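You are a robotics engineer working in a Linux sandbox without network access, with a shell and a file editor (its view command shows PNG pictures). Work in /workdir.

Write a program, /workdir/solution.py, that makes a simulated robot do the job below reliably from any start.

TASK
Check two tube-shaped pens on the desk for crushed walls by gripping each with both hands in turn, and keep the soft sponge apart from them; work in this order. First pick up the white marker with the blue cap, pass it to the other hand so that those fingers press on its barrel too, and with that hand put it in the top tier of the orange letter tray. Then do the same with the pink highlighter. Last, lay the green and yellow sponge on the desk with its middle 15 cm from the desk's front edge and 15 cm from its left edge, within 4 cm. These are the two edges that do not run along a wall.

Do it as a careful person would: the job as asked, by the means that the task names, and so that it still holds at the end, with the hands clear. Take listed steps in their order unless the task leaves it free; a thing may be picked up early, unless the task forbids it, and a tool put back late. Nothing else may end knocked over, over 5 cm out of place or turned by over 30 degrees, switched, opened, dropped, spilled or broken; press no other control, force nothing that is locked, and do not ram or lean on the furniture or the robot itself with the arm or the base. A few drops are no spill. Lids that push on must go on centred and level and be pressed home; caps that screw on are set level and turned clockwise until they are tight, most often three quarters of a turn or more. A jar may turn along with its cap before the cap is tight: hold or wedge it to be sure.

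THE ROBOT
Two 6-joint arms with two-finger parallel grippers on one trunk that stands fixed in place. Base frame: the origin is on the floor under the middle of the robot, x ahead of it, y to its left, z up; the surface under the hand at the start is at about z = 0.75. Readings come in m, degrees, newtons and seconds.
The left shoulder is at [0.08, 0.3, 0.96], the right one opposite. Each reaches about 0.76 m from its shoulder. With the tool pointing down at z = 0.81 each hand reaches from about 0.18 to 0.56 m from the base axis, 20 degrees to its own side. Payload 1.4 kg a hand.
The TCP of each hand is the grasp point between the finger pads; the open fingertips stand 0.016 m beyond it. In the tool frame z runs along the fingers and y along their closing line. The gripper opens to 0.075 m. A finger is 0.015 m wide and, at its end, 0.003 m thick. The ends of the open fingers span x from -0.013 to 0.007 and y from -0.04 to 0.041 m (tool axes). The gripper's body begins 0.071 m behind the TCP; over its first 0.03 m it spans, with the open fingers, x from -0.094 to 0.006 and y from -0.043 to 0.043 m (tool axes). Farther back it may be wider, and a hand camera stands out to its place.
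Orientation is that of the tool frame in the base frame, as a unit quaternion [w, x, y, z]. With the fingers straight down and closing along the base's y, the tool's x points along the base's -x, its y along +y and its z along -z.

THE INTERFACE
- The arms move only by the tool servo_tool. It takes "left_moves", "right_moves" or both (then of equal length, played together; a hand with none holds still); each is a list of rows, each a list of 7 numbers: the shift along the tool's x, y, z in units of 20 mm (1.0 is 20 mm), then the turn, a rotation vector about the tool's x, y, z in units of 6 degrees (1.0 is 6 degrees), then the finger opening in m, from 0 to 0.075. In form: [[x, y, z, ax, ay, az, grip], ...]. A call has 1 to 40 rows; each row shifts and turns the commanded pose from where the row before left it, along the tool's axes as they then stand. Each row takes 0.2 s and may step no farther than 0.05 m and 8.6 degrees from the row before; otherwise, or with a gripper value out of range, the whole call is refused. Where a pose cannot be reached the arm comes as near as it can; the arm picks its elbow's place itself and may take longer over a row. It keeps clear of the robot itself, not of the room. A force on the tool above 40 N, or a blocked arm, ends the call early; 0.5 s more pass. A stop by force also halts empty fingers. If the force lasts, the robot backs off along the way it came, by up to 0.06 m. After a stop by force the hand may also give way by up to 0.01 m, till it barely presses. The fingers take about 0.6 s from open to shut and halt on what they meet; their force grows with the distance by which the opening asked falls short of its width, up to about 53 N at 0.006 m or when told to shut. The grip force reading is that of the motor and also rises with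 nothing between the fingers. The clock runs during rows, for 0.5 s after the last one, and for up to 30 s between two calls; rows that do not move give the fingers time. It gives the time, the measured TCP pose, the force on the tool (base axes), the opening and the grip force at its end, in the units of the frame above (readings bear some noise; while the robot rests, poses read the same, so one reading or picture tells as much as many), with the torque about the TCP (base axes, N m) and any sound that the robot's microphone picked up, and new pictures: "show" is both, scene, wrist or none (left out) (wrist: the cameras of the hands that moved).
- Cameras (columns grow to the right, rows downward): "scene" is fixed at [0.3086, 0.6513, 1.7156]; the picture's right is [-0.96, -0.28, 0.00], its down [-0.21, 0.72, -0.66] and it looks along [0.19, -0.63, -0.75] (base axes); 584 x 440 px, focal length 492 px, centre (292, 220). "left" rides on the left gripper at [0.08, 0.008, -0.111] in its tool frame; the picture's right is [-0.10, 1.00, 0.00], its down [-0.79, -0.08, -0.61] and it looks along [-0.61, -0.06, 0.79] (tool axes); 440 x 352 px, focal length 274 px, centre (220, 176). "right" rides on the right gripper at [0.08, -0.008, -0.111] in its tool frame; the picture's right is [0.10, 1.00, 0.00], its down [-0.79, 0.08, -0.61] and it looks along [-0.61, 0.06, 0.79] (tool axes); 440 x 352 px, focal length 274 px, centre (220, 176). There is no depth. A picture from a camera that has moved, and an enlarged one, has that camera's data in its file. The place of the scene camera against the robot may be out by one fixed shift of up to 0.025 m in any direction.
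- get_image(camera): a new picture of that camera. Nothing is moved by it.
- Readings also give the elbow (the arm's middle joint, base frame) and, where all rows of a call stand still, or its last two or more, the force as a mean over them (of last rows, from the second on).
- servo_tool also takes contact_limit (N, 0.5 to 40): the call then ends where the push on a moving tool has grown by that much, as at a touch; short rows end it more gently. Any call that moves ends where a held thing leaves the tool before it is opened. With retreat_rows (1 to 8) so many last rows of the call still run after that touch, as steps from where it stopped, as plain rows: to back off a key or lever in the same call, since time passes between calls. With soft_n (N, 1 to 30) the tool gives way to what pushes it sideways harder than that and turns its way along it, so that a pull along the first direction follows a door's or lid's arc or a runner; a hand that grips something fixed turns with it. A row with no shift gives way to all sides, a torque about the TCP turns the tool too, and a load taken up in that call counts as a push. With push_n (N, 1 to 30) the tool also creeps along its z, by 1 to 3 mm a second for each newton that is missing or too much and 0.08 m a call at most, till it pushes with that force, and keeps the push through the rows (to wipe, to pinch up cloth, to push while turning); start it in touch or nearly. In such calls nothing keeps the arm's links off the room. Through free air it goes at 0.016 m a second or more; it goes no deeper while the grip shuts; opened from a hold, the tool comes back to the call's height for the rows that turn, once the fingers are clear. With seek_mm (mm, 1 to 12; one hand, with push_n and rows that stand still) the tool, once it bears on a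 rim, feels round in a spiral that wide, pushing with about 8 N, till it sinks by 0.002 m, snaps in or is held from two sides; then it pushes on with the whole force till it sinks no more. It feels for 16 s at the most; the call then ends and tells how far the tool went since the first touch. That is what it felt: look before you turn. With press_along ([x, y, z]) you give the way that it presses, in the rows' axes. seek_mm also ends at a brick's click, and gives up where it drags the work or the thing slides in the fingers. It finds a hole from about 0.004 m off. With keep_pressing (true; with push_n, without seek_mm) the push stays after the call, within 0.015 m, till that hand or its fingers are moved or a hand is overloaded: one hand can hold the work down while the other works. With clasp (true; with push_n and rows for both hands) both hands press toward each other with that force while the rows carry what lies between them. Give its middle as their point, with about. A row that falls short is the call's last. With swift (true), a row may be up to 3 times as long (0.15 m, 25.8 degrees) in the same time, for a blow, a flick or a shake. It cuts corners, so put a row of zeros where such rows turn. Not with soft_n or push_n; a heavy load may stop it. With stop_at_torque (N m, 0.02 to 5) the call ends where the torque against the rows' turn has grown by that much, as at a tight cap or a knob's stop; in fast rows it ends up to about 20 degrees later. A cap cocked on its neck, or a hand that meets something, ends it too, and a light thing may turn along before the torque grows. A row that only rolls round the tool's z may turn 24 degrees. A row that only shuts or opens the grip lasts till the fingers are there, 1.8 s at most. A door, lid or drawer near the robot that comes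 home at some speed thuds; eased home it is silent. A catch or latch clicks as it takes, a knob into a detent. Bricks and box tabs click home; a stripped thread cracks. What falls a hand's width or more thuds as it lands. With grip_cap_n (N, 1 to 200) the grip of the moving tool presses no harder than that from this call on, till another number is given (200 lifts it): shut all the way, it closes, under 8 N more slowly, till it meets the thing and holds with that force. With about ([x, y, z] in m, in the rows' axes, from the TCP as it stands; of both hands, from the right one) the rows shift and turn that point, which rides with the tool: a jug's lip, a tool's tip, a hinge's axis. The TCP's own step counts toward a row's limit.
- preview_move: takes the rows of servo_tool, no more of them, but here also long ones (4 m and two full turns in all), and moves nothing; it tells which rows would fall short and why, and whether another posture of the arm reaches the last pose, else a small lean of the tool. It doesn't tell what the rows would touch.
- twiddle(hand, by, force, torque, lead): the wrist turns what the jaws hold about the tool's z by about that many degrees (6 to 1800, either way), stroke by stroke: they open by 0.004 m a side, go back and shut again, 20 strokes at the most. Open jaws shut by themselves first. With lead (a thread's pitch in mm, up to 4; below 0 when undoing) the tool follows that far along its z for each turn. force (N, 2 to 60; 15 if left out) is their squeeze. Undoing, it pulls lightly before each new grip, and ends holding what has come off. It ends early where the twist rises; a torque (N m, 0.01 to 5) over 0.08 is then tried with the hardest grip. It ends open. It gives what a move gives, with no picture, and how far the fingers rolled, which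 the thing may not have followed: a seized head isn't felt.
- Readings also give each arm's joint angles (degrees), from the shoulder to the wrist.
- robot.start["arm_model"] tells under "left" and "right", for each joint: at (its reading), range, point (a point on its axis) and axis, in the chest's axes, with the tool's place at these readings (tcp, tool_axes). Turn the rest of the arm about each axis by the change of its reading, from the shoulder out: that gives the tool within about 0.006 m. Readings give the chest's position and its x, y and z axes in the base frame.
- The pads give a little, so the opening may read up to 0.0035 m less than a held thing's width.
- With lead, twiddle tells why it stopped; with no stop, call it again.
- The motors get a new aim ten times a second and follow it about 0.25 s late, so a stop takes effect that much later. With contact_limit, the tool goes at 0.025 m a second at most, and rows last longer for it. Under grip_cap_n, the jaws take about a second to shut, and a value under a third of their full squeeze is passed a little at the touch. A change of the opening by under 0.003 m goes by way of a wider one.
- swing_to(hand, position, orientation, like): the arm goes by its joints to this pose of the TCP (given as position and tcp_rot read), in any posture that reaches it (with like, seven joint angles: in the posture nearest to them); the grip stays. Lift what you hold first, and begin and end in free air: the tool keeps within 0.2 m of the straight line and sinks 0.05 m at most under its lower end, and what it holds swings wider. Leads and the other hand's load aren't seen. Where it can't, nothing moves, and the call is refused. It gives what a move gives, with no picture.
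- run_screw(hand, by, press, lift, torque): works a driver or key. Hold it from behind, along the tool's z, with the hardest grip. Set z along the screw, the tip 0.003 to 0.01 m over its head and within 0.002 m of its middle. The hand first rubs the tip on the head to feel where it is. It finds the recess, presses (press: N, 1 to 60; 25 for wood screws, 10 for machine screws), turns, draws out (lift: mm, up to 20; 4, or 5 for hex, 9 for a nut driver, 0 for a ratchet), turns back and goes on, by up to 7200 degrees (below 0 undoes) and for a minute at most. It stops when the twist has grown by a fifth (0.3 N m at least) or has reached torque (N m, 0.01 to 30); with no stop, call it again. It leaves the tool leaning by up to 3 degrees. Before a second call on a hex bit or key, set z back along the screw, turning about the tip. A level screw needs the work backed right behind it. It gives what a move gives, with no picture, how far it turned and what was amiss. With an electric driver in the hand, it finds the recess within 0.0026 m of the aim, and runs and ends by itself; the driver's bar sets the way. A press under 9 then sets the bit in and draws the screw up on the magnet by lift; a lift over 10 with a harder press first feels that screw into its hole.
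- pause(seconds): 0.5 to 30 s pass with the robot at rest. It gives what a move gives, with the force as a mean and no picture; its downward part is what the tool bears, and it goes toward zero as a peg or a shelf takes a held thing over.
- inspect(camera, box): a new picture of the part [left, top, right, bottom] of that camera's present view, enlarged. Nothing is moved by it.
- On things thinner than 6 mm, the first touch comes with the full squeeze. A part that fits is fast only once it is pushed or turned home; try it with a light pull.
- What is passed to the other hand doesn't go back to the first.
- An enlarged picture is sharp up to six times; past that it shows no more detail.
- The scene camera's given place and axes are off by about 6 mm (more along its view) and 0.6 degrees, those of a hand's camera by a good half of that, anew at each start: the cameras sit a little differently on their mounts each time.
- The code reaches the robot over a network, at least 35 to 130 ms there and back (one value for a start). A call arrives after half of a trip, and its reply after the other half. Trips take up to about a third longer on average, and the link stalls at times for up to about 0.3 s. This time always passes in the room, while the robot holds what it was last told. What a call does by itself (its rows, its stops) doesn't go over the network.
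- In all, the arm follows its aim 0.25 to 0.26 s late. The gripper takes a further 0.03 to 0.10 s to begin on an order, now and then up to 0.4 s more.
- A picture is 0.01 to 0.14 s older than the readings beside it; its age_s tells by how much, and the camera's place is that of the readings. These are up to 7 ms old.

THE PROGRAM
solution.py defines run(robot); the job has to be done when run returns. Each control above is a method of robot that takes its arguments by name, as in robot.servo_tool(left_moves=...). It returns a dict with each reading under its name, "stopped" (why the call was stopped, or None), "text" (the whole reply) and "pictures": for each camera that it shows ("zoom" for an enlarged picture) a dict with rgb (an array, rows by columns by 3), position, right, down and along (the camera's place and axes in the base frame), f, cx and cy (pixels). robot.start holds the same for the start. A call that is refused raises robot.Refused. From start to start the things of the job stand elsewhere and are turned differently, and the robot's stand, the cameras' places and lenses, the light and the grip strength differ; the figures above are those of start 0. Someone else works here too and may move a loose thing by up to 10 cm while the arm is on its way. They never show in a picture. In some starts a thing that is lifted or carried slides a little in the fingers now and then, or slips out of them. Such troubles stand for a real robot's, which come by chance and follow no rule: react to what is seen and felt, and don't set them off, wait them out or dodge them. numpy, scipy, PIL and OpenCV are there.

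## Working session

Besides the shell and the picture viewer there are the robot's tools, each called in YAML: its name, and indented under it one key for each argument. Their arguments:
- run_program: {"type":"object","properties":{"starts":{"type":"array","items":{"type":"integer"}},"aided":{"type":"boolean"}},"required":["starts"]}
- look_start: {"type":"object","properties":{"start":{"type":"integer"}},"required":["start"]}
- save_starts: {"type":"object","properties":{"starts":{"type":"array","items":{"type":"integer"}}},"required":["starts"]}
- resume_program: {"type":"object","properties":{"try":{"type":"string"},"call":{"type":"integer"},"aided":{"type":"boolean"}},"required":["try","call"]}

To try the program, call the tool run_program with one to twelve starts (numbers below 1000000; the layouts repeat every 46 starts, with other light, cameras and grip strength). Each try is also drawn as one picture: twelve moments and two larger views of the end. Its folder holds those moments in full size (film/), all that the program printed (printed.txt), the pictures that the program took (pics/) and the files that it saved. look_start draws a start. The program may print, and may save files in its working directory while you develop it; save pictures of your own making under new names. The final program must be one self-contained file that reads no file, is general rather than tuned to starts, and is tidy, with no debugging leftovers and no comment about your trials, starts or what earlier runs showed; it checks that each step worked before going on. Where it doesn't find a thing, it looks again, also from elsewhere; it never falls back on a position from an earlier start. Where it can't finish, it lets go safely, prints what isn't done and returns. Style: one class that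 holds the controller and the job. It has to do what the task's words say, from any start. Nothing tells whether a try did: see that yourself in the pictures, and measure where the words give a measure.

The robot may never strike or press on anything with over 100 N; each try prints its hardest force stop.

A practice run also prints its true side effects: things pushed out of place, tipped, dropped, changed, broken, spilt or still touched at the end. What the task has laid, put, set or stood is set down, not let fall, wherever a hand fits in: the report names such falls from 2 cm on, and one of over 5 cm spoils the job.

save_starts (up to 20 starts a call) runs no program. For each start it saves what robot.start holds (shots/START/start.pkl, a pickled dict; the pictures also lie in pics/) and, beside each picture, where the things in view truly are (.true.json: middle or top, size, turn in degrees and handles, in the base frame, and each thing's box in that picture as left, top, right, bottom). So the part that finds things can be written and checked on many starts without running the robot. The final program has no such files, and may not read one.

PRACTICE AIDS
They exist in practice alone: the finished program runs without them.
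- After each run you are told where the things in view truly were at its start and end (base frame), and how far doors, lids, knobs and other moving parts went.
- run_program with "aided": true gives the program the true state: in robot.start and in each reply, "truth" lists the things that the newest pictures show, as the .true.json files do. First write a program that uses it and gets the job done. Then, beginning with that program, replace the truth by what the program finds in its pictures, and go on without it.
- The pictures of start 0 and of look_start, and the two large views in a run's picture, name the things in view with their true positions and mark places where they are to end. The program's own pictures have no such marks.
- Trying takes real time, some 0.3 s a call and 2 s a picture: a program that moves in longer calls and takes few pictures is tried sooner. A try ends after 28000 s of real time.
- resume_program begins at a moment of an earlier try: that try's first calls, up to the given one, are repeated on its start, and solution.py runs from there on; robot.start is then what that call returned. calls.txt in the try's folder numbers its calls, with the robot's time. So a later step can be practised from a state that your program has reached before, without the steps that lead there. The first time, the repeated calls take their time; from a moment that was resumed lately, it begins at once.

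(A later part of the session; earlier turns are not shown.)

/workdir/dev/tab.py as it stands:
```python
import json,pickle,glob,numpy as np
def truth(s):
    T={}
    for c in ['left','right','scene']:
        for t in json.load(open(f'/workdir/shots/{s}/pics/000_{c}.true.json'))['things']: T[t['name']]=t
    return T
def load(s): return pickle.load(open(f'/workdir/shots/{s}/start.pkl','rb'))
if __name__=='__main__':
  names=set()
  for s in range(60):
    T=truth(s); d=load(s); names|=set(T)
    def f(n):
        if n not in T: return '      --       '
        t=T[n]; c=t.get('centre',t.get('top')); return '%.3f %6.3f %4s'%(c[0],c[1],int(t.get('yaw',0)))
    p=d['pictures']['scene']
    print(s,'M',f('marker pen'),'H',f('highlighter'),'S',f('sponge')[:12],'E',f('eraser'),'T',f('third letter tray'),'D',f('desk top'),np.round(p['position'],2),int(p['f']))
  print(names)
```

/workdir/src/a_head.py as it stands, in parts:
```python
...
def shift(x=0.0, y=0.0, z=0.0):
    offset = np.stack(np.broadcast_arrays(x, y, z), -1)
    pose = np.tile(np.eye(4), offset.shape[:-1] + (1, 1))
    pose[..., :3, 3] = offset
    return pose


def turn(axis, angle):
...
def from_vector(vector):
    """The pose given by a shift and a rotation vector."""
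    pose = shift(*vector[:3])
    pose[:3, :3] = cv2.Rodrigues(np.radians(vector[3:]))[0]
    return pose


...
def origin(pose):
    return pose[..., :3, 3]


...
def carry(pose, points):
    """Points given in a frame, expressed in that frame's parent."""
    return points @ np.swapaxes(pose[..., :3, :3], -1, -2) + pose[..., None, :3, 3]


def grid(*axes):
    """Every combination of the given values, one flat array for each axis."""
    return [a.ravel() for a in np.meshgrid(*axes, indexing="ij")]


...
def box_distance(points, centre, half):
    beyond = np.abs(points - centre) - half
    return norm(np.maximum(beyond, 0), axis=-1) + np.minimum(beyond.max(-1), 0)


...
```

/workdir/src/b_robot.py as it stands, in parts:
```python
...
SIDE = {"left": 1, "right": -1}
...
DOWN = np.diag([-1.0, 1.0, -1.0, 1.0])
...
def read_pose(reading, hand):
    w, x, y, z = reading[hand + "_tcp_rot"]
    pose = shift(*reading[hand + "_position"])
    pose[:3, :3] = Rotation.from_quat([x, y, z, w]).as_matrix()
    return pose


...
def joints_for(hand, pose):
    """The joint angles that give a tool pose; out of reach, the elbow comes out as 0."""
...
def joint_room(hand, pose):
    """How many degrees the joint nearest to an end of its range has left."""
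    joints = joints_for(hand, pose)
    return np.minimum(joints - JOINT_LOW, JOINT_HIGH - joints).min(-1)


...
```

View /workdir/v/a.png

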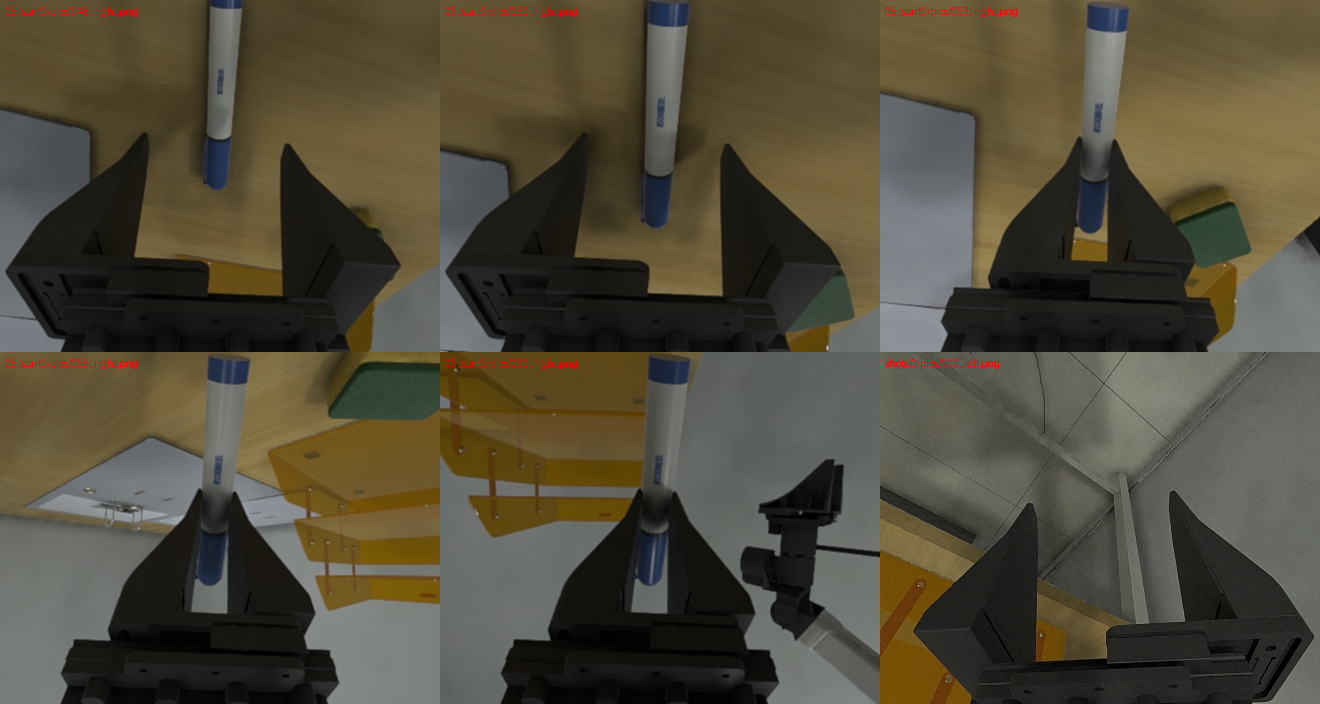

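View /workdir/v/b.png

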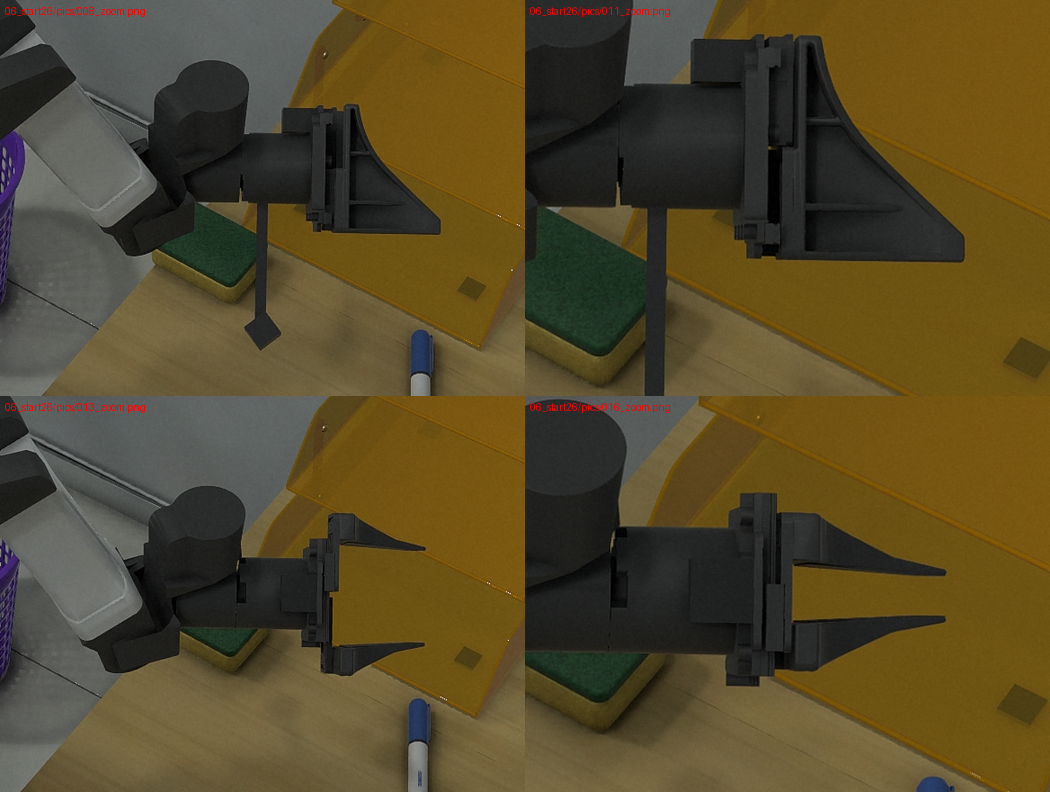

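```bash
cd /workdir && cat > dev/t8.py <<'EOF'
import sys,time,pickle; sys.path.insert(0,'/workdir/dev')
from tab import truth,load
exec(open('src/a_head.py').read()+open('src/b_robot.py').read()+open('src/c_vision.py').read())
from scipy.spatial.distance import cdist
def grasp(pitch,depth):
    a=np.radians(pitch)
    return turn('y',-pitch)@DOWN@shift(.002,0,(depth-.009*np.sin(a))/np.cos(a)-.016)
def P(t):
    if 'corners' in t:
        c=np.array(t['corners'])[:,:2]; k=max([c[1]-c[0],c[2]-c[1]],key=norm); y=np.degrees(np.arctan2(k[1],k[0]))
    else: y=t['yaw']
    return shift(*t.get('centre',t.get('top')))@turn('z',y)
for s in range(46):
    T=truth(s); line='%2d'%s
    H={'marker pen':(.0675,.009,.009),'highlighter':(.061,.009,.009),'sponge':(.045,.03,.016),'eraser':(.031,.011,.006)}
    for n in['marker pen','highlighter']:
        if n not in T: line+=' --'; continue
        p=P(T[n]); line+=' | '+n[0]
        for flip in(0,180):
            th=np.arange(0,46,5); r=joint_room('right',p@shift(.003)@turn('z',flip)@grasp(th,.008)); ok=th[r>5]
            line+=' %s:%5s'%('PM'[flip>0],'%d-%d'%(ok.min(),ok.max()) if len(ok) else '')
        pts=carry(p,np.array([[-.01,0,0],[.003,0,0],[.016,0,0]]))
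        d={m:box_distance(carry(inv(P(T[m])),pts),0,np.array(H[m])).min() for m in H if m!=n and m in T and m!='marker pen'}
        d['tray']=box_distance(carry(inv(P(T['third letter tray'])@turn('z',90)),pts),[-.15,0,-.17],np.array([.178,.128,.03])).min()
        m=min(d,key=d.get); line+=' %s %3d'%(m[0],d[m]*1e3)
    if 'sponge' in T:
      for h in SIDE:
        th,fl=grid(np.arange(0,46,5),[0,180]); r=joint_room(h,P(T['sponge'])@turn('z',fl)@grasp(th,.012)); ok=th[r>5]; line+=' | s%s %5s'%(h[0],'%d-%d'%(ok.min(),ok.max()) if len(ok) else '')
      line+=' t %3d'%(1e3*box_distance(carry(inv(P(T['third letter tray'])@turn('z',90))@P(T['sponge']),np.array([[0,.03,0],[0,-.03,0]])),[-.15,0,-.17],np.array([.178,.128,.03])).min())
    D=P(T['desk top']); line+=' tray/desk %s %d'%(np.round(origin(inv(D)@P(T['third letter tray']))[:2],2),T['third letter tray']['yaw']-T['desk top']['yaw'])
    print(line)
EOF
python dev/t8.py; timeout 300 python dev/geo.py | tail -14
```

```text
 0 | m P: 0-45 M: 0-10 s 148 | h P: 0-30 M: 0-35 e 136 | sl 35-45 | sr  0-45 t  48 tray/desk [-0.43  0.25] -1
20 0.022 0:[-2|-13 6 y30 r-40 u0] 15:[0|-12 10 y-10 r-40 u0] 25:[0|-13 10 y-10 r-30 u0] 35:[10|-15 8 y-90 r30 u0] 45:[21|-13 4 y-90 r30 u0] 55:[23|-12 3 y-70 r30 u0]
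20 0.068 0:[-7|-10 8 y30 r-40 u6] 15:[-1|-8 10 y10 r-40 u0] 25:[-15|-10 10 y-10 r-30 u6] 35:[0|-8 9 y-20 r-30 u6] 45:[19|-13 2 y-90 r30 u6] 55:[20|-10 3 y-70 r30 u0]
13 0.022 0:[-2|-13 6 y30 r-40 u0] 15:[0|-13 5 y30 r-40 u0] 25:[1|-15 9 y-90 r30 u0] 35:[21|-13 5 y-90 r30 u0] 45:[30|-11 4 y-70 r30 u0] 55:[30|-10 0 y-30 r-10 u6]
13 0.068 0:[-7|-10 8 y30 r-40 u6] 15:[-2|-8 9 y20 r-40 u0] 25:[-5|-9 10 y10 r-30 u6] 35:[16|-13 3 y-90 r30 u6] 45:[20|-13 2 y-90 r30 u0] 55:[21|-8 4 y-50 r30 u0]
38 0.022 0:[-1|-13 5 y30 r-40 u0] 15:[0|-13 5 y30 r-40 u0] 25:[0|-12 10 y-10 r-30 u0] 35:[21|-13 6 y-90 r30 u0] 45:[27|-12 3 y-80 r30 u0] 55:[27|-10 1 y-30 r-10 u6]
38 0.068 0:[-7|-10 8 y30 r-40 u6] 15:[-1|-8 10 y10 r-40 u0] 25:[-2|-8 10 y0 r-30 u6] 35:[10|-15 3 y-90 r30 u6] 45:[20|-13 2 y-90 r30 u0] 55:[21|-7 1 y-30 r-20 u6]
3 0.022 0:[-1|-13 5 y30 r-40 u0] 15:[0|-13 5 y30 r-40 u0] 25:[0|-16 9 y-90 r30 u0] 35:[21|-13 6 y-90 r30 u0] 45:[27|-12 3 y-80 r30 u0] 55:[27|-10 1 y-30 r-10 u6]
3 0.068 0:[-2|-9 8 y30 r-40 u6] 15:[-1|-8 10 y10 r-40 u0] 25:[0|-8 10 y-10 r-30 u6] 35:[16|-13 3 y-90 r30 u6] 45:[20|-13 2 y-90 r30 u0] 55:[21|-7 1 y-30 r-20 u6]
0 0.022 0:[0|-12 9 y0 r-40 u0] 15:[0|-13 5 y30 r-40 u0] 25:[0|-12 10 y-10 r-30 u0] 35:[15|-13 7 y-90 r30 u0] 45:[27|-12 4 y-80 r30 u0] 55:[26|-11 3 y-60 r30 u0]
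0 0.068 0:[-1|-8 9 y20 r-40 u6] 15:[0|-8 9 y-10 r-40 u0] 25:[0|-8 10 y-10 r-30 u0] 35:[6|-15 4 y-90 r30 u6] 45:[19|-13 2 y-90 r30 u6] 55:[21|-7 1 y-30 r-20 u6]
24 0.022 0:[53|-7 -4 y10 r-20 u0] 15:[61|-6 0 y-10 r0 u6] 25:[59|-7 0 y-20 r0 u0] 35:[54|-7 -1 y-10 r0 u0] 45:[48|-8 -3 y-10 r0 u0] 55:[40|-9 0 y-30 r0 u0]
24 0.068 0:[53|-3 -4 y10 r-20 u6] 15:[58|-2 -3 y-10 r-10 u6] 25:[61|-2 0 y-10 r0 u6] 35:[54|-2 -1 y-10 r0 u0] 45:[42|-4 -1 y0 r10 u0] 55:[34|-5 -1 y10 r10 u0]
34 0.022 0:[45|-8 -1 y10 r-30 u0] 15:[43|-8 0 y-20 r-30 u0] 25:[41|-9 0 y-30 r-20 u0] 35:[45|-8 0 y-30 r-10 u6] 45:[43|-8 0 y-30 r-10 u0] 55:[40|-9 0 y-30 r0 u0]
34 0.068 0:[42|-4 0 y10 r-30 u6] 15:[43|-4 0 y-10 r-30 u0] 25:[44|-4 0 y-10 r-20 u6] 35:[43|-4 0 y-10 r-20 u0] 45:[37|-4 2 y-10 r-10 u0] 55:[31|-5 1 y-10 r-10 u0]Traceback (most recent call last):
  File "/workdir/dev/t8.py", line 30, in <module>
    D=P(T['desk top']); line+=' tray/desk %s %d'%(np.round(origin(inv(D)@P(T['third letter tray']))[:2],2),T['third letter tray']['yaw']-T['desk top']['yaw'])
        ~^^^^^^^^^^^^
KeyError: 'desk top'
```

```bash
cd /workdir && sed -i "s/^    D=P(T\['desk top'\]); /    if 'desk top' in T: D=P(T['desk top']); /; s/ tray\/desk / /" dev/t8.py && python dev/t8.py
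```

```text
 0 | m P: 0-45 M: 0-10 s 148 | h P: 0-30 M: 0-35 e 136 | sl 35-45 | sr  0-45 t  48 [-0.43  0.25] -1
 1 | m P: 0-45 M:  0-5 e  89 | h P:      M: 0-40 e 181 | sl  0-45 | sr  0-45 t  43
 2 | m P:15-45 M:      t  61 | h P:      M: 0-40 e 193 | sl  0-45 | sr  0-45 t  20
 3 | m P:10-45 M:      h  59 | h P:      M: 0-45 s  74 | sl       | sr 10-45 t  63 [-0.43  0.26] -1
 4 | m P: 0-45 M:      h  85 | h P: 0-45 M: 0-10 s 133 | sl  0-45 | sr  0-45 t  91 [-0.43  0.24] -1
 5 | m P: 0-45 M: 0-15 h  51 | h P: 0-30 M: 0-45 e  61 | sl 30-45 | sr  0-45 t  51 [-0.43  0.24] -1
 6 | m P:      M: 0-45 s 105 | h P: 0-45 M:  0-5 e  89 | sl  0-45 | sr  0-45 t 132
 7 | m P: 0-45 M:      h  35 | h P:      M: 0-45 e 141 | sl  0-45 | sr  0-45 t  20
 8 | m P:  0-5 M: 0-45 s  69 | h P: 0-20 M: 0-45 e 104 | sl  0-45 | sr  0-45 t  20
 9 | m P: 0-45 M: 0-45 t 123 | h P: 0-35 M:      s 132 | sl  0-45 | sr  0-45 t 104 [-0.46  0.3 ] -1
10 | m P:      M: 0-45 h  45 | h P:      M: 0-45 e  58 | sl  0-45 | sr  0-45 t  79
11 | m P: 0-30 M: 0-45 h  75 | h P:      M: 0-35 s 151 | sl  0-45 | sr  0-45 t  82 [-0.43  0.22] -1
12 | m P: 0-45 M:      s  51 | h P: 0-45 M:      s 128 | sl 25-45 | sr  0-45 t  23 [-0.43  0.22] -1
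13 | m P: 0-45 M:      h  32 | h P: 0-45 M:      e 141 | sl  5-45 | sr  0-45 t 144 [-0.46  0.3 ] -1
14 | m P:10-45 M:      t  89 | h P: 0-45 M:      s 119 | sl 10-45 | sr  0-45 t  37 [-0.47  0.3 ] -1
15 | m P:      M: 0-45 s  85 | h P: 0-20 M:      s 171 | sl  0-45 | sr  0-45 t  34
16 | m P: 0-45 M:      h  74 | h P: 0-45 M:      s 111 | sl  5-45 | sr  0-45 t  97
17 | m P:      M: 0-45 t  76 | h P: 0-45 M:      e 135 | sl 25-45 | sr  0-45 t  26
18 | m P:      M: 0-45 t  63 | h P:      M: 0-45 s 152 | sl 20-45 | sr  0-45 t  20 [-0.43  0.25] -1
19 | m P: 0-45 M:      s  85 | h P: 0-45 M:      e  58 | sl  0-45 | sr  0-45 t  52 [-0.43  0.24] -1
20 | m P: 0-45 M: 0-40 s  87 | h P: 0-45 M:      e 110 | sl 30-45 | sr  0-45 t  64 [-0.43  0.25] -1
21 | m P:      M: 0-45 s  85 | h P: 0-45 M:      e  98 | sl  0-45 | sr  0-45 t  91 [-0.43  0.25] -1
22 | m P: 0-45 M: 0-15 t  71 | h P: 0-45 M:      s 179 | sl  5-45 | sr  0-45 t  20 [-0.43  0.27] -1
23 | m P: 0-45 M:      t 108 | h P:      M: 0-40 s 156 | sl  0-45 | sr  0-45 t  74
24 | m P:45-45 M:      s  74 | h P: 0-45 M: 0-45 s 110 | sl  0-45 | sr 35-45 t 100
25 | m P: 0-45 M:      h 119 | h P: 0-45 M:      e 115 | sl  0-45 | sr  5-45 t 120
26 | m P: 0-45 M: 0-15 t  62 | h P: 0-45 M:      e 105 | sl 10-45 | sr  0-45 t  20 [-0.43  0.24] -1
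27 | m P:      M: 0-45 e  92 | h P: 0-45 M:      s 132 | sl  0-45 | sr  0-45 t 104 [-0.47  0.3 ] -1
28 | m P:      M: 5-45 t 158 | h P: 0-45 M:      s 105 | sl  0-45 | sr  0-45 t  96
29 | m P: 0-45 M: 0-10 s  66 | h P: 0-30 M:      e 155 | sl 15-45 | sr  0-45 t  81 [-0.43  0.24] -1
30 | m P:      M: 0-45 t 118 | h P: 0-35 M:      s 153 | sl  0-45 | sr  0-45 t  83
31 | m P:      M: 0-45 e 121 | h P:      M: 0-45 s  84 | sl  0-45 | sr  0-45 t  95
32 | m P: 0-45 M: 0-10 s  88 | h P: 0-45 M:      s 118 | sl  5-45 | sr  0-45 t  20
33 | m P: 0-45 M:      t 138 | h P: 0-45 M: 0-20 e 135 | sl  0-45 | sr  0-45 t 123 [-0.47  0.3 ] -1
34 | m P:      M:      h  97 | h P:      M:      s  90 | sl 15-45 | sr 25-45 t  99
35 | m P:      M: 0-45 s  58 | h P: 0-20 M: 0-45 e 161 | sl  0-40 | sr  0-45 t  72
36 | m P:      M: 0-45 h  93 | h P:      M: 0-45 e  66 | sl 20-45 | sr  0-45 t  46 [-0.43  0.26] -1
37 | m P: 0-35 M: 0-45 s  98 | h P:      M: 0-45 s 146 | sl 20-45 | sr  0-45 t  41 [-0.45  0.3 ] -1
38 | m P: 0-45 M: 0-35 h  53 | h P: 0-45 M:  0-5 e 118 | sl  0-45 | sr  0-45 t  64
39 | m P:      M: 0-45 h 101 | h P: 0-40 M: 0-45 s 119 | sl 20-45 | sr  0-45 t  96
40 | m P:      M:10-45 t 104 | h P: 0-40 M: 0-45 s  81 | sl  0-45 | sr  0-45 t  60 [-0.43  0.26] -1
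41 | m P: 0-45 M: 0-35 s 119 | h P: 0-30 M:      e 145 | sl  0-45 | sr  0-45 t  78
42 | m P: 0-45 M: 0-40 s 106 | h P: 0-45 M: 0-30 s  80 | sl 30-45 | sr  5-45 t  64
43 | m P:      M: 0-45 h  44 | h P:      M: 0-45 s  73 | sl 15-45 | sr  0-45 t  69 [-0.46  0.3 ] -1
44 | m P:      M: 0-45 s 130 | h P: 0-35 M:      e 167 | sl 15-45 | sr  0-45 t  62
45 | m P: 0-45 M: 0-25 s  42 | h P: 0-45 M:      s 169 | sl  0-45 | sr  0-45 t  20 [-0.47  0.3 ] -1
```

```bash
cd /workdir && df -h . | tail -1 && cat runs/005_start0/calls.txt | head -12 | cut -c1-200 && python - <<'EOF'
import pickle,numpy as np
from PIL import Image
L=pickle.load(open('runs/005_start0/log.pkl','rb'))
print(L[52][0],L[52][2].keys()); print(L[52][2]['text'][:1800])
print((np.array(Image.open('runs/005_start0/pics/052_right.png').convert('RGB'))==L[52][2]['pictures']['right']['rgb']).all())
print({k:v for k,v in L[49][2]['pictures']['zoom'].items() if k!='rgb'},L[49][1])
exec(open('src/a_head.py').read()+open('src/b_robot.py').read())
np.set_printoptions(precision=2,suppress=True,linewidth=200)
for s in [22, 24, 53, 55, 44, 33, 5, 17, 41, 54]:
    L=pickle.load(open(f'runs/007_start{s}/log.pkl','rb'))
    for h in ['right']:
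        aim=read_pose(L[0][2],h); q0=joints_for(h,aim); line=str(s)
        for n,k,r in L:
            if n=='servo_tool':
                for row in k[h+'_moves']: aim=aim@from_vector(np.array(row[:6])*[.02,.02,.02,6,6,6])
                q=joints_for(h,read_pose(r,h)); line+=' %s'%(joints_for(h,aim)-q); 
                if s==22: print(q-q0)
                q0=q
        print(line)
EOF
```

```text
/dev/vda        252G  1.7G   80G   3% /
1 0.8 s servo_tool
2 1.6 s servo_tool
3 2.3 s servo_tool
4 2.4 s inspect
5 2.5 s inspect
6 2.5 s inspect
7 2.6 s inspect
8 2.7 s preview_move
9 5.0 s servo_tool
10 5.8 s servo_tool
11 6.6 s servo_tool
12 7.4 s servo_tool
servo_tool dict_keys(['stopped', 'text', 'clock', 'left_position', 'left_tcp_rot', 'left_contact_force', 'left_moment', 'left_width', 'left_gripper_force', 'left_joint angles', 'left_elbow', 'right_position', 'right_tcp_rot', 'right_contact_force', 'right_moment', 'right_width', 'right_gripper_force', 'right_joint angles', 'right_elbow', "right joints allow a turn about the tool's z of", 'chest position', 'chest axes', 'truth', 'pictures'])
clock: 46.2
left_position: [0.3974, 0.3015, 0.8853]
left_tcp_rot: [0.002, 0.002, 1.0, 0.003]
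left_contact_force: [0.4, 0.4, 0.5]
left_moment: [-0.03, 0.02, 0.0]
left_width: 0.075
left_gripper_force: 0.1
left_joint angles: [-0.1, 26.7, 0.0, 93.2, 59.9, 90.3, -0.3]
left_elbow: [0.1981, 0.2999, 1.1959]
right_position: [0.6479, -0.3009, 0.9534]
right_tcp_rot: [0.385, 0.002, 0.923, -0.002]
right_contact_force: [-10.6, -0.5, -3.0]
right_moment: [0.0, -0.1, -0.02]
right_width: 0.0156
right_gripper_force: 53.1
right_joint angles: [0.0, 41.7, 0.0, 62.8, 30.1, 90.3, 0.1]
right_elbow: [0.2561, -0.2999, 1.1571]
right joints allow a turn about the tool's z of: [120.0, -120.0]
chest position: [-0.0, -0.0, 0.9598]
chest axes: [[1.0, 0.0, 0.0], [0.0, 1.0, 0.0], [0.0, 0.0, 1.0]]
FalseTraceback (most recent call last):
  File "<stdin>", line 6, in <module>
KeyError: 'zoom'
```

```bash
cd /workdir && sed -n 44,56p runs/005_start0/calls.txt; python - <<'EOF'
import pickle,numpy as np
from PIL import Image
L=pickle.load(open('runs/005_start0/log.pkl','rb'))
print([(i,l[0],list(l[2].get('pictures',{}))) for i,l in enumerate(L) if l[2].get('pictures')][:10])
print((np.array(Image.open('runs/005_start0/pics/004_zoom.png').convert('RGB'))==L[4][2]['pictures']['zoom']['rgb']).all())
print({k:v for k,v in L[4][2]['pictures']['zoom'].items() if k!='rgb'},L[4][1],L[4][2].keys())
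exec(open('src/a_head.py').read()+open('src/b_robot.py').read())
np.set_printoptions(precision=2,suppress=True,linewidth=200)
for s in [22, 24, 53, 55, 44, 33, 5, 17, 41, 54]:
    L=pickle.load(open(f'runs/007_start{s}/log.pkl','rb'))
    for h in ['right']:
        aim=read_pose(L[0][2],h); q0=joints_for(h,aim); line=str(s)
        for n,k,r in L:
            if n=='servo_tool':
                for row in k[h+'_moves']: aim=aim@from_vector(np.array(row[:6])*[.02,.02,.02,6,6,6])
                q=joints_for(h,read_pose(r,h)); line+=' %s'%(joints_for(h,aim)-q); 
                if s==22: print(q-q0)
                q0=q
        print(line)
EOF
```

```text
44 31.6 s inspect
45 33.0 s servo_tool
46 34.2 s servo_tool
47 35.4 s servo_tool
48 37.8 s servo_tool
49 40.2 s servo_tool
50 43.0 s servo_tool
51 44.8 s servo_tool
52 46.2 s servo_tool
53 47.8 s servo_tool
54 50.2 s servo_tool
55 51.8 s servo_tool
56 54.6 s servo_tool
[(0, 'start', ['scene', 'right', 'left']), (4, 'inspect', ['zoom']), (5, 'inspect', ['zoom']), (6, 'inspect', ['zoom']), (7, 'inspect', ['zoom']), (9, 'servo_tool', ['right']), (43, 'servo_tool', ['right']), (44, 'inspect', ['zoom']), (45, 'servo_tool', ['right']), (46, 'servo_tool', ['scene', 'right'])]
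True
{'position': array([0.3086, 0.6513, 1.7156]), 'right': array([-0.9599, -0.2804,  0.    ]), 'down': array([-0.2106,  0.7209, -0.6603]), 'along': array([ 0.1851, -0.6338, -0.751 ]), 'f': 1546.3, 'cx': 78.3, 'cy': 565.7, 'age_s': 0.025} {'camera': 'scene', 'box': [290, 40, 430, 180]} dict_keys(['stopped', 'text', '3.14 times; it has an f, cx and cy of its own', 'truth', 'pictures'])
[  0.52 -60.86  21.17  -5.56   0.52   0.32]
[-40.11  -0.51  -0.14   1.22   0.41   0.2 ]
[-40.26  -0.01   0.16  -0.7   -0.8   -0.51]
22 [-0.37 -0.32 -0.54  0.42 -0.17 -0.05] [-0.26  0.18 -0.4  -0.79 -0.59 -0.26] [ 0.    0.19 -0.56 -0.1   0.22  0.25]
24 [-0.17 -0.29 -0.31  0.15 -0.07 -0.01] [ 0.26  0.52 -0.56 -0.42  0.21  0.37] [-0.01  0.33 -0.77 -0.27  0.21  0.42]
53 [ 0.21 -0.08  0.23  0.5   0.1   0.04] [ 0.15 -0.29 -0.13 -0.27  0.36  0.39] [-0.78  0.05 -0.28 -0.64 -0.28 -0.07]
55 [-0.31 -0.29  0.01  0.31 -0.24  0.03] [-0.32  0.35 -0.65 -0.27 -0.27 -0.13] [-0.44 -0.17 -0.24 -0.64  0.08  0.02]
44 [ 0.39 -0.29 -0.23  0.34  0.08  0.11] [-0.12  0.12 -0.28 -0.94 -0.33 -0.34] [-0.36 -0.18 -0.08 -0.91 -0.05  0.24]
33 [-0.07 -0.13 -0.93  0.62 -0.11  0.1 ] [ 0.99  0.4  -0.75 -0.39  0.62  0.58] [ 0.33  0.17 -0.34 -0.37  0.53  0.46]
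5 [-0.24 -0.57  0.3   0.19 -0.27 -0.12] [-0.53  0.43 -0.58 -0.63 -0.11  0.02] [-0.34  0.26 -0.62 -0.16  0.    0.27]
17 [-0.02 -0.1  -0.4   0.53  0.18  0.15] [ 0.18  0.42 -0.84 -0.3   0.1   0.1 ] [ 0.06  0.19 -0.85 -0.2   0.33  0.17]
41 [ 0.   -0.04 -0.71  0.67  0.    0.  ] [-0.12  0.32 -0.75 -0.2  -0.12 -0.23] [-0.07  0.11 -0.37 -0.35  0.12  0.05]
54 [ 0.85 -0.27  0.98 -0.29  1.11  0.63] [ 0.5   0.19 -0.53 -0.08  0.75  0.77] [-0.11  0.45 -0.09 -0.01  0.1   0.04]
```

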